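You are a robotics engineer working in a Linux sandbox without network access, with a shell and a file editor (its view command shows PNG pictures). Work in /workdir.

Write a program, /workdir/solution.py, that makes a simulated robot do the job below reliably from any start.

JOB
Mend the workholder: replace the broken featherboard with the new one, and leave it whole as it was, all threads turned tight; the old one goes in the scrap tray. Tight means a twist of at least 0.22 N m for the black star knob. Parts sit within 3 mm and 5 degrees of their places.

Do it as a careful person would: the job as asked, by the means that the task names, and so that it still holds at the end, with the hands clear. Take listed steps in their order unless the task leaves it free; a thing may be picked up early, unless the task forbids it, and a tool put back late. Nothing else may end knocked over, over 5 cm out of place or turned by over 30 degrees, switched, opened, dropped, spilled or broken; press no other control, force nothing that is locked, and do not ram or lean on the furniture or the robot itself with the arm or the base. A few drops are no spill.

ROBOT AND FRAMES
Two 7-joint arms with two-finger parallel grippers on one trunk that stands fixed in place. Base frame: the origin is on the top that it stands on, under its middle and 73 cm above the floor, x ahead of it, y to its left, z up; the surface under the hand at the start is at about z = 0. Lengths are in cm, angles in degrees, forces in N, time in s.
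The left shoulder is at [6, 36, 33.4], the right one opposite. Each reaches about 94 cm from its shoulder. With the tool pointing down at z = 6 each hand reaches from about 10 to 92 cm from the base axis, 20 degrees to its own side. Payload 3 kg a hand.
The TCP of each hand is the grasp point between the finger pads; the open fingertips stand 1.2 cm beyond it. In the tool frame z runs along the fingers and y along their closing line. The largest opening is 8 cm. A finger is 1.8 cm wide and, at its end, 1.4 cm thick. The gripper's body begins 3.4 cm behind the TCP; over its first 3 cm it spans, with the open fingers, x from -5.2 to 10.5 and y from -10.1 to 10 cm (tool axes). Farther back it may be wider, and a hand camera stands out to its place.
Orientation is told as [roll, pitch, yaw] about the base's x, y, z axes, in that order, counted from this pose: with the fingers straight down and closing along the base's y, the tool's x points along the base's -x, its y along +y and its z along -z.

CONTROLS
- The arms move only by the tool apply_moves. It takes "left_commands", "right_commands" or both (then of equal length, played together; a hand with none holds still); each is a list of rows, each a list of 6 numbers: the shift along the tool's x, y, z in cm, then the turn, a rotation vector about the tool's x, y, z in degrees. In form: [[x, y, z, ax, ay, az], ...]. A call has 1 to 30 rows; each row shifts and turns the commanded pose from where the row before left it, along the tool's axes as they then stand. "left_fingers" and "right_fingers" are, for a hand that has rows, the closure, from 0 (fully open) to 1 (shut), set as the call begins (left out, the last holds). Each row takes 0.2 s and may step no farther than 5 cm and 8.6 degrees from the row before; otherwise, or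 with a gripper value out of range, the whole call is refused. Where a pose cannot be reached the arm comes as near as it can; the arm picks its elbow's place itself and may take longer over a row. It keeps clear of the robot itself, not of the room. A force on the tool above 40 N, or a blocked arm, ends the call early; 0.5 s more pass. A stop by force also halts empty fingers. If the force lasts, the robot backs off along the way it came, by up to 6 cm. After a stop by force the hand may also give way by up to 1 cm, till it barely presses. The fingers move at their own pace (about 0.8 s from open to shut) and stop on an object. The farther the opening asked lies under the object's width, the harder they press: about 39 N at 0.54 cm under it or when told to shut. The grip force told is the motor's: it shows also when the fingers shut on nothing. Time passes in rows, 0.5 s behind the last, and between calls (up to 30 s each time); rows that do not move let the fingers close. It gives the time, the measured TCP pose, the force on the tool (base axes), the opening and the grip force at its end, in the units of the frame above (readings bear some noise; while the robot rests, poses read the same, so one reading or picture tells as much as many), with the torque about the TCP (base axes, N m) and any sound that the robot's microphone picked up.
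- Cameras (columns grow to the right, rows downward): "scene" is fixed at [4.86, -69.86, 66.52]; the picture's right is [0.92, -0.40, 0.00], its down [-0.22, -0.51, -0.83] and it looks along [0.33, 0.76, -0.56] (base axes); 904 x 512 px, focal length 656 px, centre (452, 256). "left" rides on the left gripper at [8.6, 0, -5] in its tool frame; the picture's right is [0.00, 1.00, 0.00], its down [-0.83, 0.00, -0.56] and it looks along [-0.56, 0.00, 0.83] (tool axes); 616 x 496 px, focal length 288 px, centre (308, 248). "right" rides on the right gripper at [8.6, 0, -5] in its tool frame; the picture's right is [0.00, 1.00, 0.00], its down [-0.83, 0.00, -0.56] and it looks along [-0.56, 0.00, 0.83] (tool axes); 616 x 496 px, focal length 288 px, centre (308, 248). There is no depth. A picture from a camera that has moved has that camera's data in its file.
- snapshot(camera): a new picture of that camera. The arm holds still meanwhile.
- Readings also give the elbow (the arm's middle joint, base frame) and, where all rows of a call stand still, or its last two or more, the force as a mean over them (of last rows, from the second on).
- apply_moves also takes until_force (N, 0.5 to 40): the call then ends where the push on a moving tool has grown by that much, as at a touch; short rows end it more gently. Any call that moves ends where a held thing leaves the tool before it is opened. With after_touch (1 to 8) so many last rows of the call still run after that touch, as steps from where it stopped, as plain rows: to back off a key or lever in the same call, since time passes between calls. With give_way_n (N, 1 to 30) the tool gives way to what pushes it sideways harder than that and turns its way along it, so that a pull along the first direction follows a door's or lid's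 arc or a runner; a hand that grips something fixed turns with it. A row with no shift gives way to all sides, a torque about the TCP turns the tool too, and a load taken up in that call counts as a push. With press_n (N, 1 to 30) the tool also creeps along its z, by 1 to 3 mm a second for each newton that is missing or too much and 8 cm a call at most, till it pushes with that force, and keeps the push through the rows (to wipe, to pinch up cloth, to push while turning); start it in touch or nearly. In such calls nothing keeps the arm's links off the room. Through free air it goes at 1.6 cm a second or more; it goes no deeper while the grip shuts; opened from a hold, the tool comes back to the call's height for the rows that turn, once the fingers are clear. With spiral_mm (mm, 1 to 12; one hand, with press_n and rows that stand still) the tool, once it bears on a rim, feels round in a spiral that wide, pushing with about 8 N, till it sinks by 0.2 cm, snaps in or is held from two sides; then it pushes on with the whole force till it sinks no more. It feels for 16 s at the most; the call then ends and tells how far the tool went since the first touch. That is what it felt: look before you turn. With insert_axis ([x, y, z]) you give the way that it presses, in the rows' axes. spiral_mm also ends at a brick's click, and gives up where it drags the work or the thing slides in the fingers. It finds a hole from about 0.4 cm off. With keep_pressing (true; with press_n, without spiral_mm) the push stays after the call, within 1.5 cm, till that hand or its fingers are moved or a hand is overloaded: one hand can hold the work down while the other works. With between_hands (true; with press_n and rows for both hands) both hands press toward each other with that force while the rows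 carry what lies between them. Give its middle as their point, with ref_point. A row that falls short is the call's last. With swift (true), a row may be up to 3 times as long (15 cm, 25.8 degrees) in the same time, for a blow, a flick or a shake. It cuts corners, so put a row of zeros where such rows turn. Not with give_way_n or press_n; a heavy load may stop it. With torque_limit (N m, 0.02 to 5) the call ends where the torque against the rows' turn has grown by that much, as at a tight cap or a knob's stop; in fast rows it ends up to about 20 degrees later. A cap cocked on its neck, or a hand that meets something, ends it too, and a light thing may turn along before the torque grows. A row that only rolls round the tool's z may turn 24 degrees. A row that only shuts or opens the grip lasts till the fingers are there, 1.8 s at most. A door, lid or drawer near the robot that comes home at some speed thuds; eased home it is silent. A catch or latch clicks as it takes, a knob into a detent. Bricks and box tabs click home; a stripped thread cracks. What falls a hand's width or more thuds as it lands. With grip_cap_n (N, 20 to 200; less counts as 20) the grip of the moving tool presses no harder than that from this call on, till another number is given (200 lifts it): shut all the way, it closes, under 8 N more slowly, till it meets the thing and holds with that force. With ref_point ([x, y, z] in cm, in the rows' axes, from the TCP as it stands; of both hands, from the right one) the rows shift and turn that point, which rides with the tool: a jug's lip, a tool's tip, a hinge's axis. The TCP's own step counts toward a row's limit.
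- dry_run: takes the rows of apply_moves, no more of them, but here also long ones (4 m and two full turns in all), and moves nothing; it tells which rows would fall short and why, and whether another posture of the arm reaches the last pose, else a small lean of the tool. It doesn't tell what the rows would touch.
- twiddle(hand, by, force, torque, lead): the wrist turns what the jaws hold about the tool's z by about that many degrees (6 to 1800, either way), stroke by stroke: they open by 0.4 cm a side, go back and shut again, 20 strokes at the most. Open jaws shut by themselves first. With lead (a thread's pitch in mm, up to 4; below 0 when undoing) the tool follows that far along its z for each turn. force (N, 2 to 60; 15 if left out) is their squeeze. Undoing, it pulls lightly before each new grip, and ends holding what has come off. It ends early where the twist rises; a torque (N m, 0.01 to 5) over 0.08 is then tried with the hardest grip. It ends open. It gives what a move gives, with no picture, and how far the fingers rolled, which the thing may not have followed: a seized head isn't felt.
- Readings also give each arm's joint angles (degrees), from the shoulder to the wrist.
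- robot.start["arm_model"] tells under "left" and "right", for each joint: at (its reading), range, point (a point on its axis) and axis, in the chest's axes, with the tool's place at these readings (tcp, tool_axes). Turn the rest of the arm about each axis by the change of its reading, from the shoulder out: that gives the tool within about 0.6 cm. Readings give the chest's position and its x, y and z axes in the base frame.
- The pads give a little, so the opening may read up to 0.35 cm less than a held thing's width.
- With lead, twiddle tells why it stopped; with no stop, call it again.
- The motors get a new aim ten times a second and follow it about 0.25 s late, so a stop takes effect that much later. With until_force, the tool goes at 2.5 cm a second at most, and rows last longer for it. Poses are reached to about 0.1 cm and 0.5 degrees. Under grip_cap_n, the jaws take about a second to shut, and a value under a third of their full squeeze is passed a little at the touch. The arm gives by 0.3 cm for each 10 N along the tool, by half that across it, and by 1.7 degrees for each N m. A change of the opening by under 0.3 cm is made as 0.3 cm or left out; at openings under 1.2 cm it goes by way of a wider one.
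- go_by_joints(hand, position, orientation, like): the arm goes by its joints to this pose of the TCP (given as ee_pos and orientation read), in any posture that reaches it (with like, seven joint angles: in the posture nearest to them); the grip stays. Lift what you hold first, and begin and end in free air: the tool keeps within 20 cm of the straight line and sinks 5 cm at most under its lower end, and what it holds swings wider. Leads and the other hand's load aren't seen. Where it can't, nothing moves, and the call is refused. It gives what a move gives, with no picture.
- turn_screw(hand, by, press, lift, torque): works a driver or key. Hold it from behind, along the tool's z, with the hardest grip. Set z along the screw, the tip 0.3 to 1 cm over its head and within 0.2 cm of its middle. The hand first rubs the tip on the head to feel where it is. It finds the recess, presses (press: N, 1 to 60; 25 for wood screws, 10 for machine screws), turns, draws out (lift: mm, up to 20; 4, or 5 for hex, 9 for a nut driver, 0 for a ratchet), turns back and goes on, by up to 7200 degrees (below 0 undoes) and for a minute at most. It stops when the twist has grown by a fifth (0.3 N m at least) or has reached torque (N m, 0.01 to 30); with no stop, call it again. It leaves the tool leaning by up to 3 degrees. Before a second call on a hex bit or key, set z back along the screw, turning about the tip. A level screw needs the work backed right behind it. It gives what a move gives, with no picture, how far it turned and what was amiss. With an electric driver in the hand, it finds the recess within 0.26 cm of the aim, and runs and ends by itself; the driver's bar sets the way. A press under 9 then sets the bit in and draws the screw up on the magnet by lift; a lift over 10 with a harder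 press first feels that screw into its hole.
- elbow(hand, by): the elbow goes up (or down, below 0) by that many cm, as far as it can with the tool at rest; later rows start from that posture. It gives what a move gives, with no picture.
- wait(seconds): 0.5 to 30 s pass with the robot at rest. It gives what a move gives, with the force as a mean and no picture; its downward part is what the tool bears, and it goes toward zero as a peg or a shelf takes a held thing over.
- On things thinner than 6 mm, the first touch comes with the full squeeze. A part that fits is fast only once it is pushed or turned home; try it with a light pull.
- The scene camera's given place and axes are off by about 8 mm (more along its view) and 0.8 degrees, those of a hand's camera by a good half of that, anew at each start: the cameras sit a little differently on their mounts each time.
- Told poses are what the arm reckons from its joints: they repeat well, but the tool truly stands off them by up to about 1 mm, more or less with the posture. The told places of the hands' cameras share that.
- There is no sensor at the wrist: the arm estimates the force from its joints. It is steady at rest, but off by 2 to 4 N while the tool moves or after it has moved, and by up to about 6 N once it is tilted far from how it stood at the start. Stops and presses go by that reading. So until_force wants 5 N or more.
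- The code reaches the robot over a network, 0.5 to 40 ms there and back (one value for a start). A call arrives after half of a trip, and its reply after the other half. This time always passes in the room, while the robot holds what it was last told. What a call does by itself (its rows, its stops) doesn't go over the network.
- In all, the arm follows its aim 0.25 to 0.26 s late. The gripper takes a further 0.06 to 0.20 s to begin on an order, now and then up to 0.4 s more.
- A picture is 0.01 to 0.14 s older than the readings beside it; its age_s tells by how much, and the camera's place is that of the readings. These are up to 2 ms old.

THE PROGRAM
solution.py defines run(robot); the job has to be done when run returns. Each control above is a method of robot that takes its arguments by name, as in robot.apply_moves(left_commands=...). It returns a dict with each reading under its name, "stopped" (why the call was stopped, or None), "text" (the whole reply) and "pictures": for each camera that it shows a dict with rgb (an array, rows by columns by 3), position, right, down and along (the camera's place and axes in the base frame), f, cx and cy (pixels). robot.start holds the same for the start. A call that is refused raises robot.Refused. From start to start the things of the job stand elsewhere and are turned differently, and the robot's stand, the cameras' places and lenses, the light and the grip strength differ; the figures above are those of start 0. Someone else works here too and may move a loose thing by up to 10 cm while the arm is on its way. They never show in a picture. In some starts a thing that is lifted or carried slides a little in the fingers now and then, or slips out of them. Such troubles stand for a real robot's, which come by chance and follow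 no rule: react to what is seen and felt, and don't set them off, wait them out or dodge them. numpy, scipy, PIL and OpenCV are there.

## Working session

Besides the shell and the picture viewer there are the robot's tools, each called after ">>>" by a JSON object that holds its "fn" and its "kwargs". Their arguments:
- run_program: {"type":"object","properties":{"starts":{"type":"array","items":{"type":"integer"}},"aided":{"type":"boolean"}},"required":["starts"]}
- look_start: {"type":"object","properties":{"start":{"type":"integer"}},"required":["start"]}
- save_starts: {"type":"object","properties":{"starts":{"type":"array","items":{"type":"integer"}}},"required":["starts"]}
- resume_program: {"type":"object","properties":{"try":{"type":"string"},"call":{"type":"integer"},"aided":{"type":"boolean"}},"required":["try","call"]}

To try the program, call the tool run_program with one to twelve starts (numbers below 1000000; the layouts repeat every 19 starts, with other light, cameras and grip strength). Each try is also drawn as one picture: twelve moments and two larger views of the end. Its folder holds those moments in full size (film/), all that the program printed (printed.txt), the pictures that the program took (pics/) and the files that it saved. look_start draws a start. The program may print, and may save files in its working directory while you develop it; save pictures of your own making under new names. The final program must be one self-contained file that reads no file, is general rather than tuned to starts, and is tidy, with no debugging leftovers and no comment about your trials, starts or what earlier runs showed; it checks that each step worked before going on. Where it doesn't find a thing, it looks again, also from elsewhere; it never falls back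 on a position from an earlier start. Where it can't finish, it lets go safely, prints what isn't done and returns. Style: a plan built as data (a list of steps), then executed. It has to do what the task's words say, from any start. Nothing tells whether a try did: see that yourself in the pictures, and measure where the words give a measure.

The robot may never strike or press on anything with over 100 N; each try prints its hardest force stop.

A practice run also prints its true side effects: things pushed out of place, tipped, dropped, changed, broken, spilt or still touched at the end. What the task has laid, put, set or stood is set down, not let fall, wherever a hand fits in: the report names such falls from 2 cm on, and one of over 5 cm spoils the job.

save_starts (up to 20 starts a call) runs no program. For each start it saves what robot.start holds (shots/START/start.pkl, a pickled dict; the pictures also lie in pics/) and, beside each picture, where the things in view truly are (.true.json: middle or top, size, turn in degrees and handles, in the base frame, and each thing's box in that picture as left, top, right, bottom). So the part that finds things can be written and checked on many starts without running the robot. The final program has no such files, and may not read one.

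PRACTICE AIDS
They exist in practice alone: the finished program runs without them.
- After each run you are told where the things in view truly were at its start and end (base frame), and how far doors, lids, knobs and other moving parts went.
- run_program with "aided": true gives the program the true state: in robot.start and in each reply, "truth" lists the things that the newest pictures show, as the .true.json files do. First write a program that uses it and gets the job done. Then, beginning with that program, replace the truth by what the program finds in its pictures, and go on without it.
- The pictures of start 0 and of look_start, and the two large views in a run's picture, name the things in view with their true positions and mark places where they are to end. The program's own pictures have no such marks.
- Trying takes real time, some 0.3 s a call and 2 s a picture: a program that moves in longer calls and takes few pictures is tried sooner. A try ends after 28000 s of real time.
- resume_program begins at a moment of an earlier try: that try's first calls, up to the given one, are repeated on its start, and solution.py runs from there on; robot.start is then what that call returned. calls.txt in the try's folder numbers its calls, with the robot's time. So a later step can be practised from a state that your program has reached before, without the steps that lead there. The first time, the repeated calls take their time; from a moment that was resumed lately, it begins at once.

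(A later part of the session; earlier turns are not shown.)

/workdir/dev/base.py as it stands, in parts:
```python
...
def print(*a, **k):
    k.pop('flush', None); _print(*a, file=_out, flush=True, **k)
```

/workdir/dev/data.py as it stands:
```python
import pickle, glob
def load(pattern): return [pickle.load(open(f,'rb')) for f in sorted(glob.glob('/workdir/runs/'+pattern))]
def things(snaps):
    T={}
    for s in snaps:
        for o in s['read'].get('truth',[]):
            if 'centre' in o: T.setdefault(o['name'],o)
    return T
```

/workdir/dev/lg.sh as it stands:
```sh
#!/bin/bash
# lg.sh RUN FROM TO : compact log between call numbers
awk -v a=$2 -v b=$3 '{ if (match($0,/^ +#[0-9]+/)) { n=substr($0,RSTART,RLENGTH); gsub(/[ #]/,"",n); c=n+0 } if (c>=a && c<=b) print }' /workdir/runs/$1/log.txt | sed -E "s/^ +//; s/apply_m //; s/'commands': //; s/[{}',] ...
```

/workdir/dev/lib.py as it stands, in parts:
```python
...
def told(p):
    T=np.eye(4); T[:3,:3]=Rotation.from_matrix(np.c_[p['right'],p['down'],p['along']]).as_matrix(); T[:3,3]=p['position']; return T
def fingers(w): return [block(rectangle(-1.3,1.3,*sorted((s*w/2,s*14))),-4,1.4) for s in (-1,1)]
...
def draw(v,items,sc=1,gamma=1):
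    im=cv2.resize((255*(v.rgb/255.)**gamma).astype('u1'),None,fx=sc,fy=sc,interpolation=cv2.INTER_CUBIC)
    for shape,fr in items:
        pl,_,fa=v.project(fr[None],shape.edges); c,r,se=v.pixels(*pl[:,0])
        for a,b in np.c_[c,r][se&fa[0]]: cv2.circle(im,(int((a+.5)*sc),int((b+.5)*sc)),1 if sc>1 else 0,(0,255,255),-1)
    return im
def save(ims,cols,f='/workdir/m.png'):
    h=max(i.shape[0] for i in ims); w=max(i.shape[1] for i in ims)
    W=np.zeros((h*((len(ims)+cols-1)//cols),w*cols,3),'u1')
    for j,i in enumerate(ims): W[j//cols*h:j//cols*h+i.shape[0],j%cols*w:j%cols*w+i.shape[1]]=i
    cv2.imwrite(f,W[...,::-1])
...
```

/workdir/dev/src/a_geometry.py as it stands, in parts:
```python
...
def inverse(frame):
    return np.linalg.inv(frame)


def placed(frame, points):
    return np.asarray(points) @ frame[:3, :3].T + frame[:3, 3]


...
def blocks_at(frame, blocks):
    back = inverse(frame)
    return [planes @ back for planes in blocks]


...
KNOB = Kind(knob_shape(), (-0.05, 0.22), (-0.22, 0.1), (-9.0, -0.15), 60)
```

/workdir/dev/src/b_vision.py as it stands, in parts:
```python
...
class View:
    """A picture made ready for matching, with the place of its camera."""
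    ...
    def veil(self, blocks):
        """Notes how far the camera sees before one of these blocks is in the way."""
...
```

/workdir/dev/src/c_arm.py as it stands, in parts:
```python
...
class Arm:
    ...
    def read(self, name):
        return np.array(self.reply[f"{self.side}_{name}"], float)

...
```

```bash
cd /workdir && cat dev/lib.py dev/mont.py; dev/lg.sh 010_start7 160 188; grep -h "look_in_hand" runs/010*/log.txt | cut -c1-100
```

```text
import glob
exec(''.join(open(f).read() for f in sorted(glob.glob('/workdir/dev/src/[ab]_*.py'))))
import sys; sys.path.insert(0,'/workdir/dev')
from data import *
np.set_printoptions(precision=2,suppress=True,linewidth=220)
NOM=np.eye(4); NOM[:3,:3]=np.c_[[0,1,0],[-.8284,0,-.5602],[-.5602,0,.8284]]; NOM[:3,3]=[8.6,0,-5]
def told(p):
    T=np.eye(4); T[:3,:3]=Rotation.from_matrix(np.c_[p['right'],p['down'],p['along']]).as_matrix(); T[:3,3]=p['position']; return T
def fingers(w): return [block(rectangle(-1.3,1.3,*sorted((s*w/2,s*14))),-4,1.4) for s in (-1,1)]
def mkview(s,mount=np.eye(4),extra=()):
    p=s['pic']; v=View(p,told(p)@mount); v.tool=told(p)@inverse(NOM); v.rgb=p['rgb']
    v.fing=blocks_at(v.tool,fingers(s['read'][s['hand']+'_grip_width'])) if s['hand']!='scene' else []
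    return v.veil(v.fing+list(extra))
def draw(v,items,sc=1,gamma=1):
    im=cv2.resize((255*(v.rgb/255.)**gamma).astype('u1'),None,fx=sc,fy=sc,interpolation=cv2.INTER_CUBIC)
    for shape,fr in items:
        pl,_,fa=v.project(fr[None],shape.edges); c,r,se=v.pixels(*pl[:,0])
        for a,b in np.c_[c,r][se&fa[0]]: cv2.circle(im,(int((a+.5)*sc),int((b+.5)*sc)),1 if sc>1 else 0,(0,255,255),-1)
    return im
def save(ims,cols,f='/workdir/m.png'):
    h=max(i.shape[0] for i in ims); w=max(i.shape[1] for i in ims)
    W=np.zeros((h*((len(ims)+cols-1)//cols),w*cols,3),'u1')
    for j,i in enumerate(ims): W[j//cols*h:j//cols*h+i.shape[0],j%cols*w:j%cols*w+i.shape[1]]=i
    cv2.imwrite(f,W[...,::-1])
def tpose(o):
    n=o['name']; T=pose(*o['centre'][:2],o['foot_top_z'][0],o['yaw'])
    if n.endswith('featherboard'): T=T@pose(-3.4)
    if 'tray' in n: T=T@pose(yaw=90)
    return T
def err(T,F,period=360): 
    d=step_between(T,F); return np.r_[d[:3],wrapped(heading(F[:,0])-heading(T[:,0]),period or 1e-9)]
import sys, glob
from PIL import Image, ImageDraw
out=sys.argv[1]; cols=int(sys.argv[2]); sc=float(sys.argv[3]); fs=sys.argv[4:]
ims=[]
for f in fs:
    if f.endswith('.pkl'):
        import pickle
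        im=Image.fromarray(pickle.load(open(f,'rb'))['pic']['rgb'])
    else: im=Image.open(f).convert('RGB')
    im=im.resize((int(im.width*sc),int(im.height*sc)),Image.LANCZOS); ImageDraw.Draw(im).text((3,3),'/'.join(f.split('/')[-3:]),fill=(255,255,0)); ims.append(im)
w=max(i.width for i in ims); h=max(i.height for i in ims)
W=Image.new('RGB',(w*cols,h*((len(ims)+cols-1)//cols)))
for j,im in enumerate(ims): W.paste(im,((j%cols)*w,(j//cols)*h))
W.save(out)
#160 l 8 t276.6 [35.43 36.51 10.34] [0.2 -0.2 -138.7] F [-0.6 1.4 1] w 5.22 
#161 l 1 fingers: 1 t278 [35.48 36.46 10.34] [0.2 -0.1 -138.5] F [3.1 -0.1 0.1] w 3.72 
#162 l 8 t280.1 [35.5 36.52 10.41] [0.3 -0.1 41.8] F [0.9 -0.2 1.3] Mz -0.34 w 3.72 
#163 l 5 uf: 8 t281.6 [35.47 36.52 11.07] [0.2 0 41.7] F [-1.4 1.2 0.1] w 3.72 
> unscrew left front knob 
#164 l 3 t282.8 [35.45 36.51 13.52] [0.2 0 41.7] F [-1.5 3.2 1.1] w 3.72 
> take front knob table 
#165 l 17 t287.4 [35.32 14.38 13.58] [0.4 -0.1 -89.7] F [-0.8 -0.6 0.2] w 3.72 
#166 snap s010
T black star knob 35.3 14.4 12.7 -89 0
search ([0.3 -0.01 2.13] -0.1 179.2) 0.72
> look_in_hand left ([0.3 -0.01 2.13] [-1.2 -0.4 -179.9] 0.8)
#167 l 1 t290.9 [35.46 14.22 13.55] [0.1 -0.6 -90.1] F [-0.5 0.9 -0.6] w 3.72 
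#168 l 6 t292.5 [35.43 14.29 6.16] [0.4 -1.1 -90.3] F [-1 1.6 0.5] w 0 STOP r6 the held thing left the tool; the commanded pose is now the measured one
!! TROUBLE in set_down left table  : the front knob left the fingers
#169 l 1 fingers: 0.06 t293.9 [35.44 14.29 6.15] [0.4 -1.1 -90.3] F [-1.2 1.7 0.4] w 7.5 
#170 l 8 t296 [35.45 14.22 13.48] [0.4 -1.1 -90.3] F [-0.6 0.7 1.9] Mz -0.32 w 7.5 
#171 r 1 fingers: 0.06 t296.9 [35.24 -15.04 55.99] [0.1 22.4 35.9] F [-0.5 -0.5 0.6] w 7.5 
#172 r 1 t297.6 [35.24 -15.04 55.99] [0.1 22.4 35.9] F [-0.5 -0.5 0.5] w 7.5 
> recover  
> route front knob table ((left ([0 -0 2.2] 180 0.0)) None)
#173 l 1 t300.8 [35.46 14.61 13.46] [0 0.1 -90.3] F [-0.5 -0.7 0.3] w 7.5 
#174 snap s011
T black star knob 35.4 14.3 1.4 -90 0
search ([35.28 14.27 -0] 90 0.0) 0.78
search ([35.28 14.27 -0] 30 0.0) 0.78
> sight left front knob  (True ([35.28 14.27 -0] 90 0.0))
#175 l 1 fingers: 0.31 t304.9 [35.46 14.59 13.56] [0 0.1 -90.3] F [0.4 -0.7 1.1] w 5.49 
#176 l 1 t305.7 [35.25 14.19 13.52] [0 0.1 -89.7] F [-1.4 0.1 2.2] w 5.49 
#177 l 6 t307.4 [35.3 14.19 4.67] [0 0.1 -89.7] F [-1.5 1 3.1] w 5.49 
#178 l 7 uf: 9 t309.3 [35.27 14.24 2.25] [0 0.1 -90.2] F [2.3 0.5 1.6] w 5.49 
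#179 l 1 fingers: 1 t310.9 [35.26 14.24 2.25] [0 0.1 -90.2] F [2.4 0.5 1.9] w 3.72 
#180 l 12 t313.9 [35.27 14.26 13.5] [0 0.1 -90.2] F [-1.8 -1.5 0.6] Mz -0.41 w 3.72 
> take front knob table 
#181 l 1 t315.2 [35.49 14.46 13.55] [0 0 -90.2] F [-0.6 1.1 1.4] w 3.72 
#182 snap s012
T black star knob 35.5 14.5 12.7 -90 0
search ([0.37 0 2.12] -0.7 177.9) 0.75
> look_in_hand left ([0.37 0 2.12] [-3 1.5 -179.3] 2.1)
#183 l 1 t318.2 [35.49 14.19 13.52] [-0.9 -1.8 -90.7] F [0.4 2.3 0.6] w 3.72 
#184 l 6 t320.1 [35.43 14.17 5.61] [-0.8 -2 -90.8] F [-0.5 0.3 1.6] w 3.72 
#185 l 6 uf: 9 t321.8 [35.44 14.22 2.78] [-0.8 -2 -90.7] F [-0.9 0 2.2] w 3.72 
#186 l 7 uf: 6 t323.2 [35.46 14.17 2.26] [-0.8 -2 -90.7] F [-1.1 2.3 0.2] w 3.72 STOP r4 touch
#187 l 1 fingers: 0.38 t324.1 [35.45 14.17 2.25] [-0.8 -2 -90.7] F [-1.2 2.1 0.1] w 4.92 
#188 l 5 t325.7 [35.42 14.24 13.5] [-0.7 -2 -90.7] F [-2.6 0.3 0.2] w 4.92 
> set_down left table  
> put_aside front knob 
== attempt put_aside rear washer call 188
> route rear washer table ((left ([-0 0 1.35] 0 0.0)) None)
  > look_in_hand left ([0.19, 0.01, 2.53], [0.3, 0.5, 179.7], 0.4) cpu 2.2
  > look_in_hand left ([0.44, 0.0, 2.42], [4.5, 0.7, 179.4], 2.9) cpu 1.9
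  > look_in_hand left ([0.12, 0.02, 1.36], [-0.1, -0.2, -60.7], 0.2) cpu 1.8
  > look_in_hand left ([0.38, 0.09, 2.84], [1.8, 0.5, 179.7], 1.2) cpu 2.3
  > look_in_hand left ([0.4, 0.09, 2.13], [2.4, 0.3, 179.7], 1.6) cpu 2.3
  > look_in_hand left ([-0.05, 0.07, 1.35], [-0.1, 0.1, 0.2], 0.1) cpu 1.9
  > look_in_hand left ([-0.08, 0.08, 1.34], [0.2, -0.5, -0.6], 0.5) cpu 2.8
  > look_in_hand left ([-0.13, 0.08, 1.36], [0.0, -0.0, 0.4], 0.0) cpu 3.4
  > look_in_hand right ([-0.0, 0.0, 1.6], [-0.7, 0.0, 179.9], 0.5) cpu 2.9
  > look_in_hand right ([0.04, -0.01, 2.17], [0.6, -0.1, -179.9], 0.4) cpu 3.7
  > look_in_hand right ([1.91, -0.01, 1.71], [0.4, 0.2, -179.9], 0.3) cpu 3.2
  > look_in_hand right ([-0.18, -0.01, 1.64], [0.9, 0.1, -180.0], 0.6) cpu 2.6
  > look_in_hand right ([-2.03, -0.01, 1.38], [-0.4, 0.3, 179.9], 0.3) cpu 3.7
  > look_in_hand left ([0.02, 0.08, 1.34], [-0.0, -0.2, 44.6], 0.2) cpu 3.0
  > look_in_hand left ([-0.14, 0.08, 1.42], [0.0, -0.9, -30.1], 0.9) cpu 2.4
  > look_in_hand left ([-0.11, 0.07, 1.33], [-0.3, -0.2, 0.3], 0.4) cpu 2.1
  > look_in_hand left ([0.57, 0.09, 2.05], [-1.2, 3.2, -59.9], 3.3) cpu 3.0
  > look_in_hand left ([0.65, 0.09, 2.07], [-3.0, 5.8, -60.0], 6.3) cpu 2.4
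  > look_in_hand left ([0.74, 0.12, 2.14], [-3.7, 8.3, -60.9], 8.7) cpu 2.6
  > look_in_hand left ([0.9, 0.11, 2.1], [-5.3, 10.8, -61.1], 11.4) cpu 2.9
  > look_in_hand left ([0.94, 0.11, 2.13], [-6.6, 13.1, -61.3], 14.0) cpu 2.5
  > look_in_hand left ([1.0, 0.12, 2.22], [-7.2, 14.6, -61.2], 15.6) cpu 3.0
  > look_in_hand left ([-0.11, -0.02, 2.19], [-2.1, 0.1, -179.5], 1.4) cpu 2.1
  > look_in_hand left ([-0.08, -0.01, 2.18], [-2.2, -0.4, -179.7], 1.4) cpu 2.3
  > look_in_hand left ([-0.23, 0.01, 1.39], [-0.1, -0.6, -44.8], 0.6) cpu 2.7
  > look_in_hand left ([0.32, -0.04, 2.22], [2.2, -2.6, -179.8], 2.2) cpu 2.0
  > look_in_hand left ([0.3, -0.01, 2.13], [-1.2, -0.4, -179.9], 0.8) cpu 2.4
  > look_in_hand left ([0.37, 0.0, 2.12], [-3.0, 1.5, -179.3], 2.1) cpu 2.0
  > look_in_hand left ([0.04, -0.0, 1.36], [0.3, -0.2, 0.8], 0.4) cpu 2.1
  > look_in_hand left ([0.19, -0.0, 1.41], [0.5, -0.1, 75.4], 0.5) cpu 2.7
  > look_in_hand left ([0.06, 0.01, 1.46], [0.3, -0.1, -0.1], 0.3) cpu 2.8
  > look_in_hand left ([0.11, 0.0, 1.6], [-0.3, -0.1, 0.0], 0.3) cpu 2.4
  > look_in_hand left ([0.07, 0.02, 2.17], [0.6, -0.2, 0.1], 0.7) cpu 2.8
  > look_in_hand left ([0.08, 0.01, 1.78], [-0.1, -0.4, 179.9], 0.2) cpu 3.2
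  > look_in_hand left ([0.05, 0.0, 2.01], [-0.1, -0.1, 0.0], 0.1) cpu 3.0
  > look_in_hand left ([0.07, 0.01, 1.41], [-0.2, 0.0, 0.2], 0.2) cpu 2.5
  > look_in_hand left ([0.05, 0.01, 1.32], [-0.3, 0.2, 75.1], 0.4) cpu 2.5
  > look_in_hand left ([0.09, 0.01, 1.43], [-0.1, -0.5, 0.2], 0.5) cpu 2.4
  > look_in_hand left ([0.48, -0.01, 1.99], [-2.7, 2.4, -119.5], 3.0) cpu 2.9
  > look_in_hand left ([0.57, 0.0, 2.11], [-4.0, 4.0, -119.8], 4.7) cpu 2.8
  > look_in_hand left ([0.62, 0.02, 2.27], [-4.7, 4.8, -119.4], 5.6) cpu 3.0
  > look_in_hand left ([0.7, 0.02, 2.32], [-5.4, 5.4, -119.3], 6.3) cpu 2.3
  > look_in_hand left ([0.3, -0.02, 2.09], [-2.1, 0.5, -179.9], 1.4) cpu 2.6
  > look_in_hand left ([0.44, -0.02, 2.66], [-5.6, 0.5, -179.4], 3.6) cpu 2.6
  > look_in_hand left ([0.58, -0.01, 2.69], [-8.0, 1.0, -178.5], 5.2) cpu 2.2
  > look_in_hand left ([0.66, 0.03, 2.83], [-11.2, 1.7, -178.4], 7.2) cpu 2.9
  > look_in_hand left ([0.71, 0.05, 3.02], [-14.1, 1.8, -178.9], 9.1) cpu 2.5
  > look_in_hand left ([0.84, 0.04, 3.05], [-16.7, 1.9, -178.1], 10.8) cpu 3.0
```

```bash
cd /workdir && cat >> dev/lib.py <<'EOF'
import pickle
def snap(run,n):
    s=pickle.load(open(f'/workdir/runs/{run}/s{n:03d}.pkl','rb'))
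    if s['pic']['rgb'].ndim<3: s['pic']['rgb']=cv2.imdecode(s['pic']['rgb'],1)
    return s
def sview(s,inhand=False):
    p=s['pic']; v=View(p,told(p)@s['mount']); v.tool=told(p)@inverse(s['lens']); v.rgb=p['rgb']
    v.own=blocks_at(v.tool,fingers(s['read'][s['hand']+'_grip_width'])); v.veil(v.own)
    if inhand: v.camera=inverse(v.tool)@v.camera
    return v
EOF
cat > dev/t4.py <<'EOF'
exec(open('/workdir/dev/lib.py').read())
ims=[]
for run,n in (('010_start7',41),('010_start7',10),('010_start0',8),('010_start0',10),('010_start1',8),('010_start4',8)):
    s=snap(run,n); v=sview(s,True); g=s['held'][1]
    t=[o for o in s['read']['truth'] if 'knob' in o['name']]
    t=max(t,key=lambda o:o['centre'][2]); 
    print(run,n,g[:3,3],placed(inverse(v.tool),np.array(t['centre'])-(0,0,1.33)),t['tilt'])
    ims.append(draw(v,[(KNOB.shape,g)],4,0.6)[700:1350,900:1560])
save(ims,3)
EOF
export OMP_NUM_THREADS=1 OPENBLAS_NUM_THREADS=1; python3 dev/t4.py
```

```text
010_start7 41 [-0.02 -0.04  2.19] [0.24 0.07 2.16] 0
010_start7 10 [0.09 0.05 2.21] [0.13 0.04 2.2 ] 0
010_start0 8 [0.15 0.04 2.21] [0.06 0.07 2.61] 0
010_start0 10 [0.18 0.03 2.21] [0.11 0.12 2.57] 0
010_start1 8 [0.18 0.07 2.3 ] [0.12 0.12 2.92] 1
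010_start4 8 [-0.16 -0.05  2.17] [-0.16 -0.07  2.17] 1
```

View /workdir/m.png

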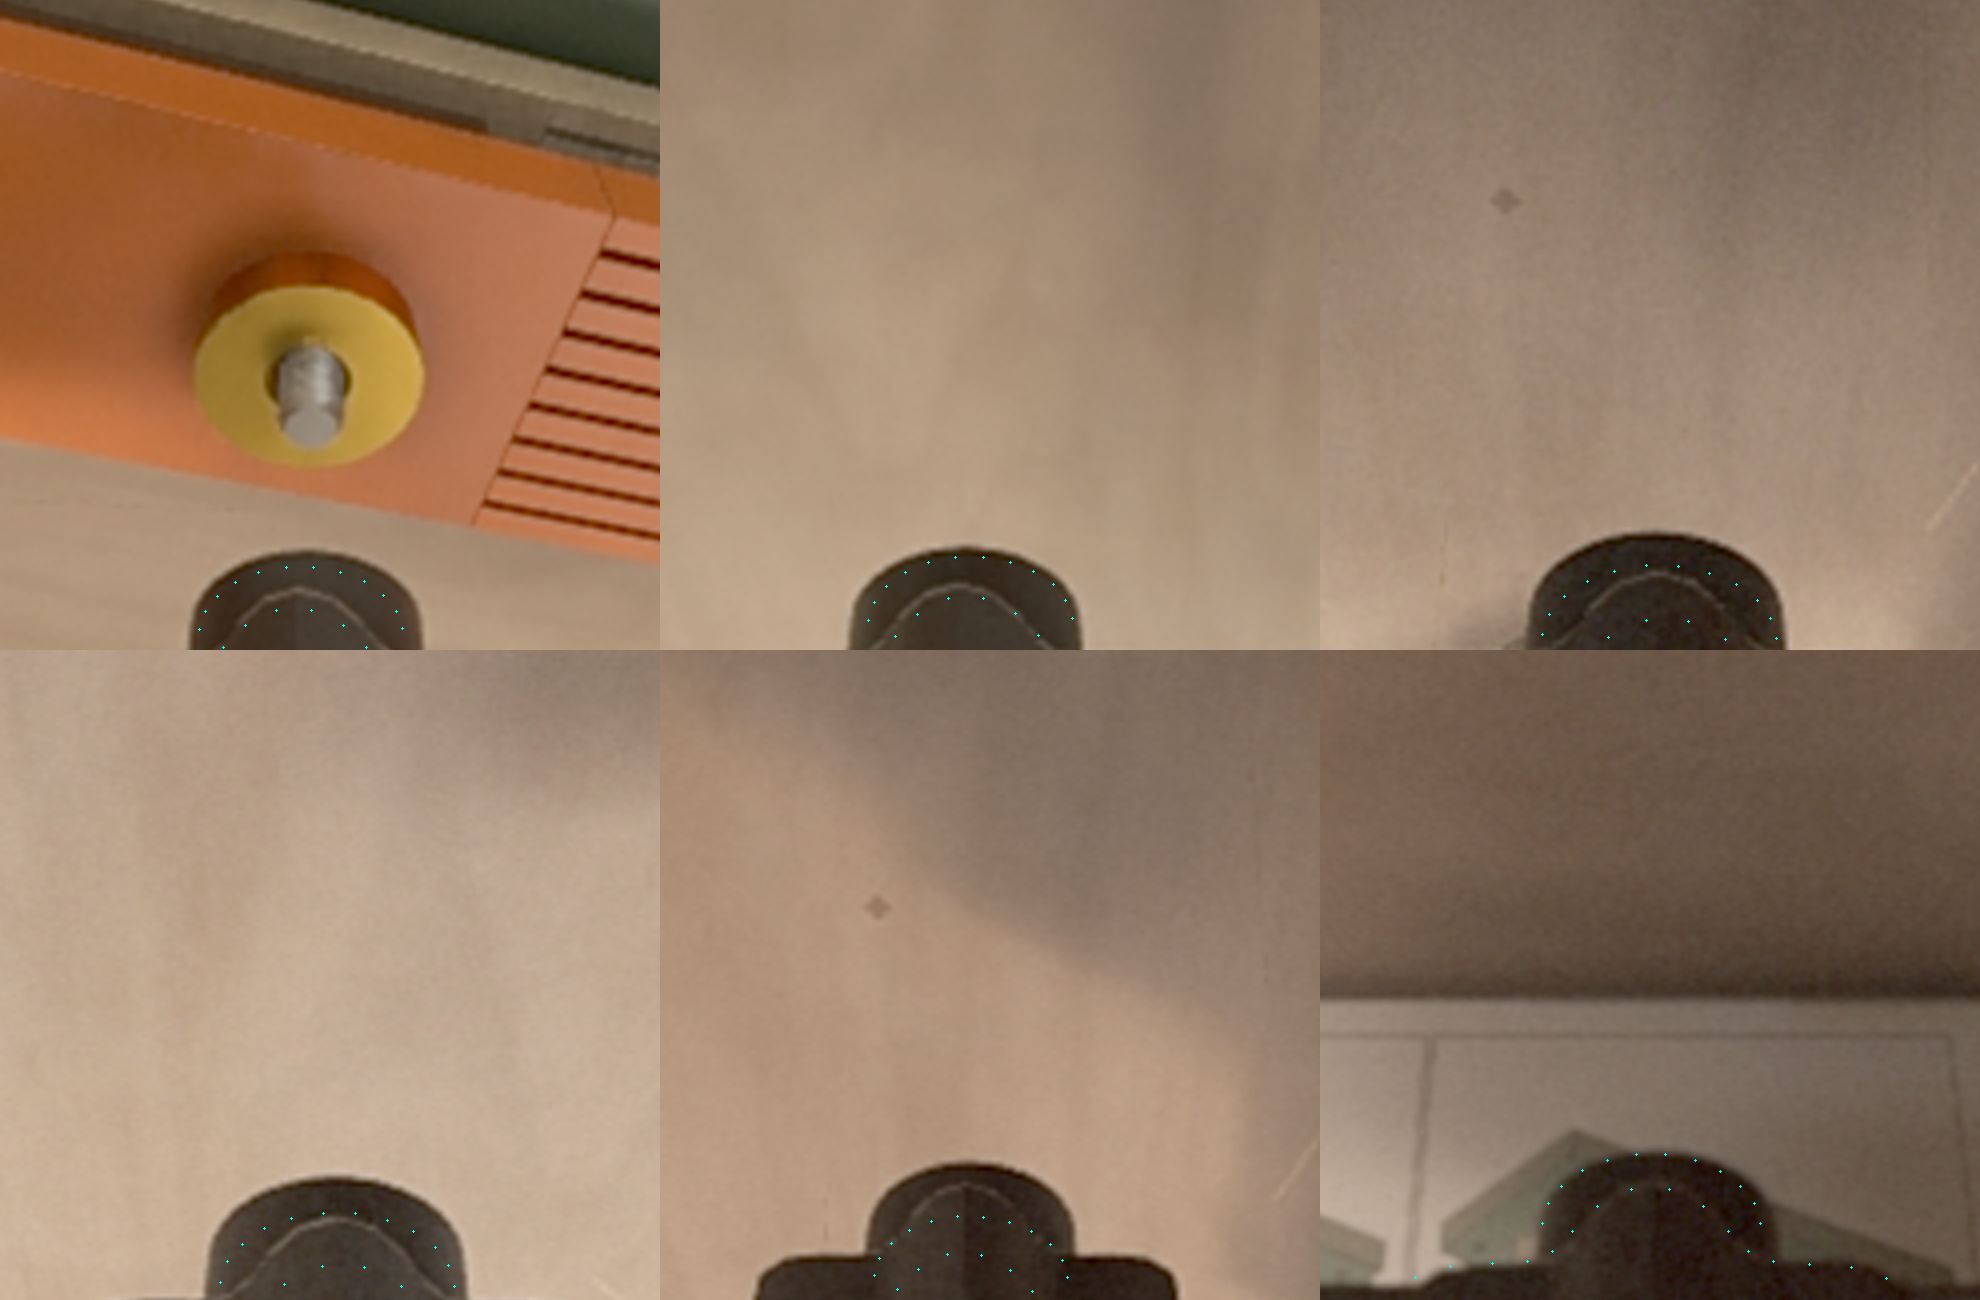

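```bash
cd /workdir && sed -i 's/\[700:1350,900:1560\]/[1130:1780,900:1560]/' dev/t4.py && python3 dev/t4.py >/dev/null; dev/lg.sh 010_start1 60 84
```

```text
#60 l 1 fingers: 0.35 t121.8 [35.69 4.53 10.29] [0.3 -0.2 7.9] F [2 1.2 0.2] Mz 0 w 5.24 
#61 l 1 t122.5 [35.69 4.52 10.29] [0.4 -0.2 7.9] F [2 1.2 0] w 5.24 
#62 l 10 t125.1 [35.35 4.59 10.12] [-0.1 -0.4 126.5] F [1.6 2.1 -0.3] w 5.24 
#63 l 1 fingers: 1 t126.7 [35.41 4.62 10.12] [0.1 -0.2 127] F [1.4 0.8 -0.7] w 3.76 
#64 l 10 t129.3 [35.66 4.52 10.2] [0 -0.3 5.7] F [9.3 -4.9 0.5] w 3.75 
#65 l 5 uf: 8 t130.5 [35.66 4.52 10.2] [0.1 -0.3 5.6] F [2.8 -1.5 2.2] w 3.75 STOP r3 touch
#66 l 1 t131.2 [35.66 4.52 10.2] [0.1 -0.3 5.5] F [5.4 -2.9 2.2] w 3.75 
#67 l 1 fingers: 0.35 t132.5 [35.66 4.51 10.2] [0.1 -0.3 5.6] F [0.9 1 1.7] w 5.15 
#68 l 1 t133.2 [35.66 4.52 10.2] [0.1 -0.3 5.6] F [1 0.8 1.7] Mz 0 w 5.15 
#69 l 8 t135.4 [35.42 4.63 10.27] [-0.1 0 -175.5] F [2.2 1.7 1.8] w 5.15 
#70 l 1 fingers: 1 t137 [35.4 4.5 10.3] [0 0 -175.3] F [0.8 -2.8 1.7] w 3.74 
#71 l 8 t139.2 [35.62 4.52 10.37] [0 0 11.2] F [5 -1.5 0.2] w 3.74 
#72 l 5 uf: 8 t140.3 [35.62 4.52 10.37] [0 0 11.3] F [3.7 -2.3 -0.8] w 3.74 STOP r3 touch
#73 l 1 t141 [35.62 4.52 10.37] [-0.1 -0.1 11.4] F [5.8 -2.6 0.2] w 3.74 
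#74 l 1 fingers: 0.35 t142.5 [35.62 4.52 10.37] [0 0 11.3] F [0.4 1.3 0.2] w 5.24 
#75 l 1 t143.2 [35.62 4.52 10.37] [0 0 11.3] F [0.5 1.4 0.1] w 5.24 
#76 l 10 t145.8 [35.34 4.57 10.27] [0 -0.1 131] F [0.6 1.3 0.3] w 5.24 
#77 l 1 fingers: 1 t147.3 [35.4 4.61 10.26] [0 -0.1 131.3] F [0.6 0.2 -0.5] Mz 0 w 3.74 
#78 l 10 t149.9 [35.62 4.55 10.48] [-0.1 0 7.4] F [4.2 -1.9 0.8] w 3.74 
#79 l 5 uf: 8 t151.4 [35.43 4.59 11.11] [0.2 0.3 7] F [1.4 1.6 0.2] w 3.74 
> unscrew left rear knob 
#80 l 3 t152.6 [35.42 4.6 13.54] [0.2 0.3 7] F [1.2 0.9 1.2] w 3.74 
> take rear knob table 
#81 l 13 t156.2 [20.38 -0.53 13.56] [-0.3 -0.2 -89.4] F [1.2 -0.5 0.5] w 3.72 
#82 snap s008
T black star knob 20.3 -0.4 12 -89 1
search ([0.38 0.09 2.84] 0.3 178.8) 0.69
> look_in_hand left ([0.38 0.09 2.84] [1.8 0.5 179.7] 1.2)
#83 l 1 t159.5 [20.3 -0.72 13.55] [0.3 -1 -89.7] F [0.7 1.8 -0.2] w 3.72 
#84 l 5 t161.2 [20.3 -0.72 6.35] [0.3 -1.1 -89.7] F [0 0.4 -1.6] w 3.72 
```

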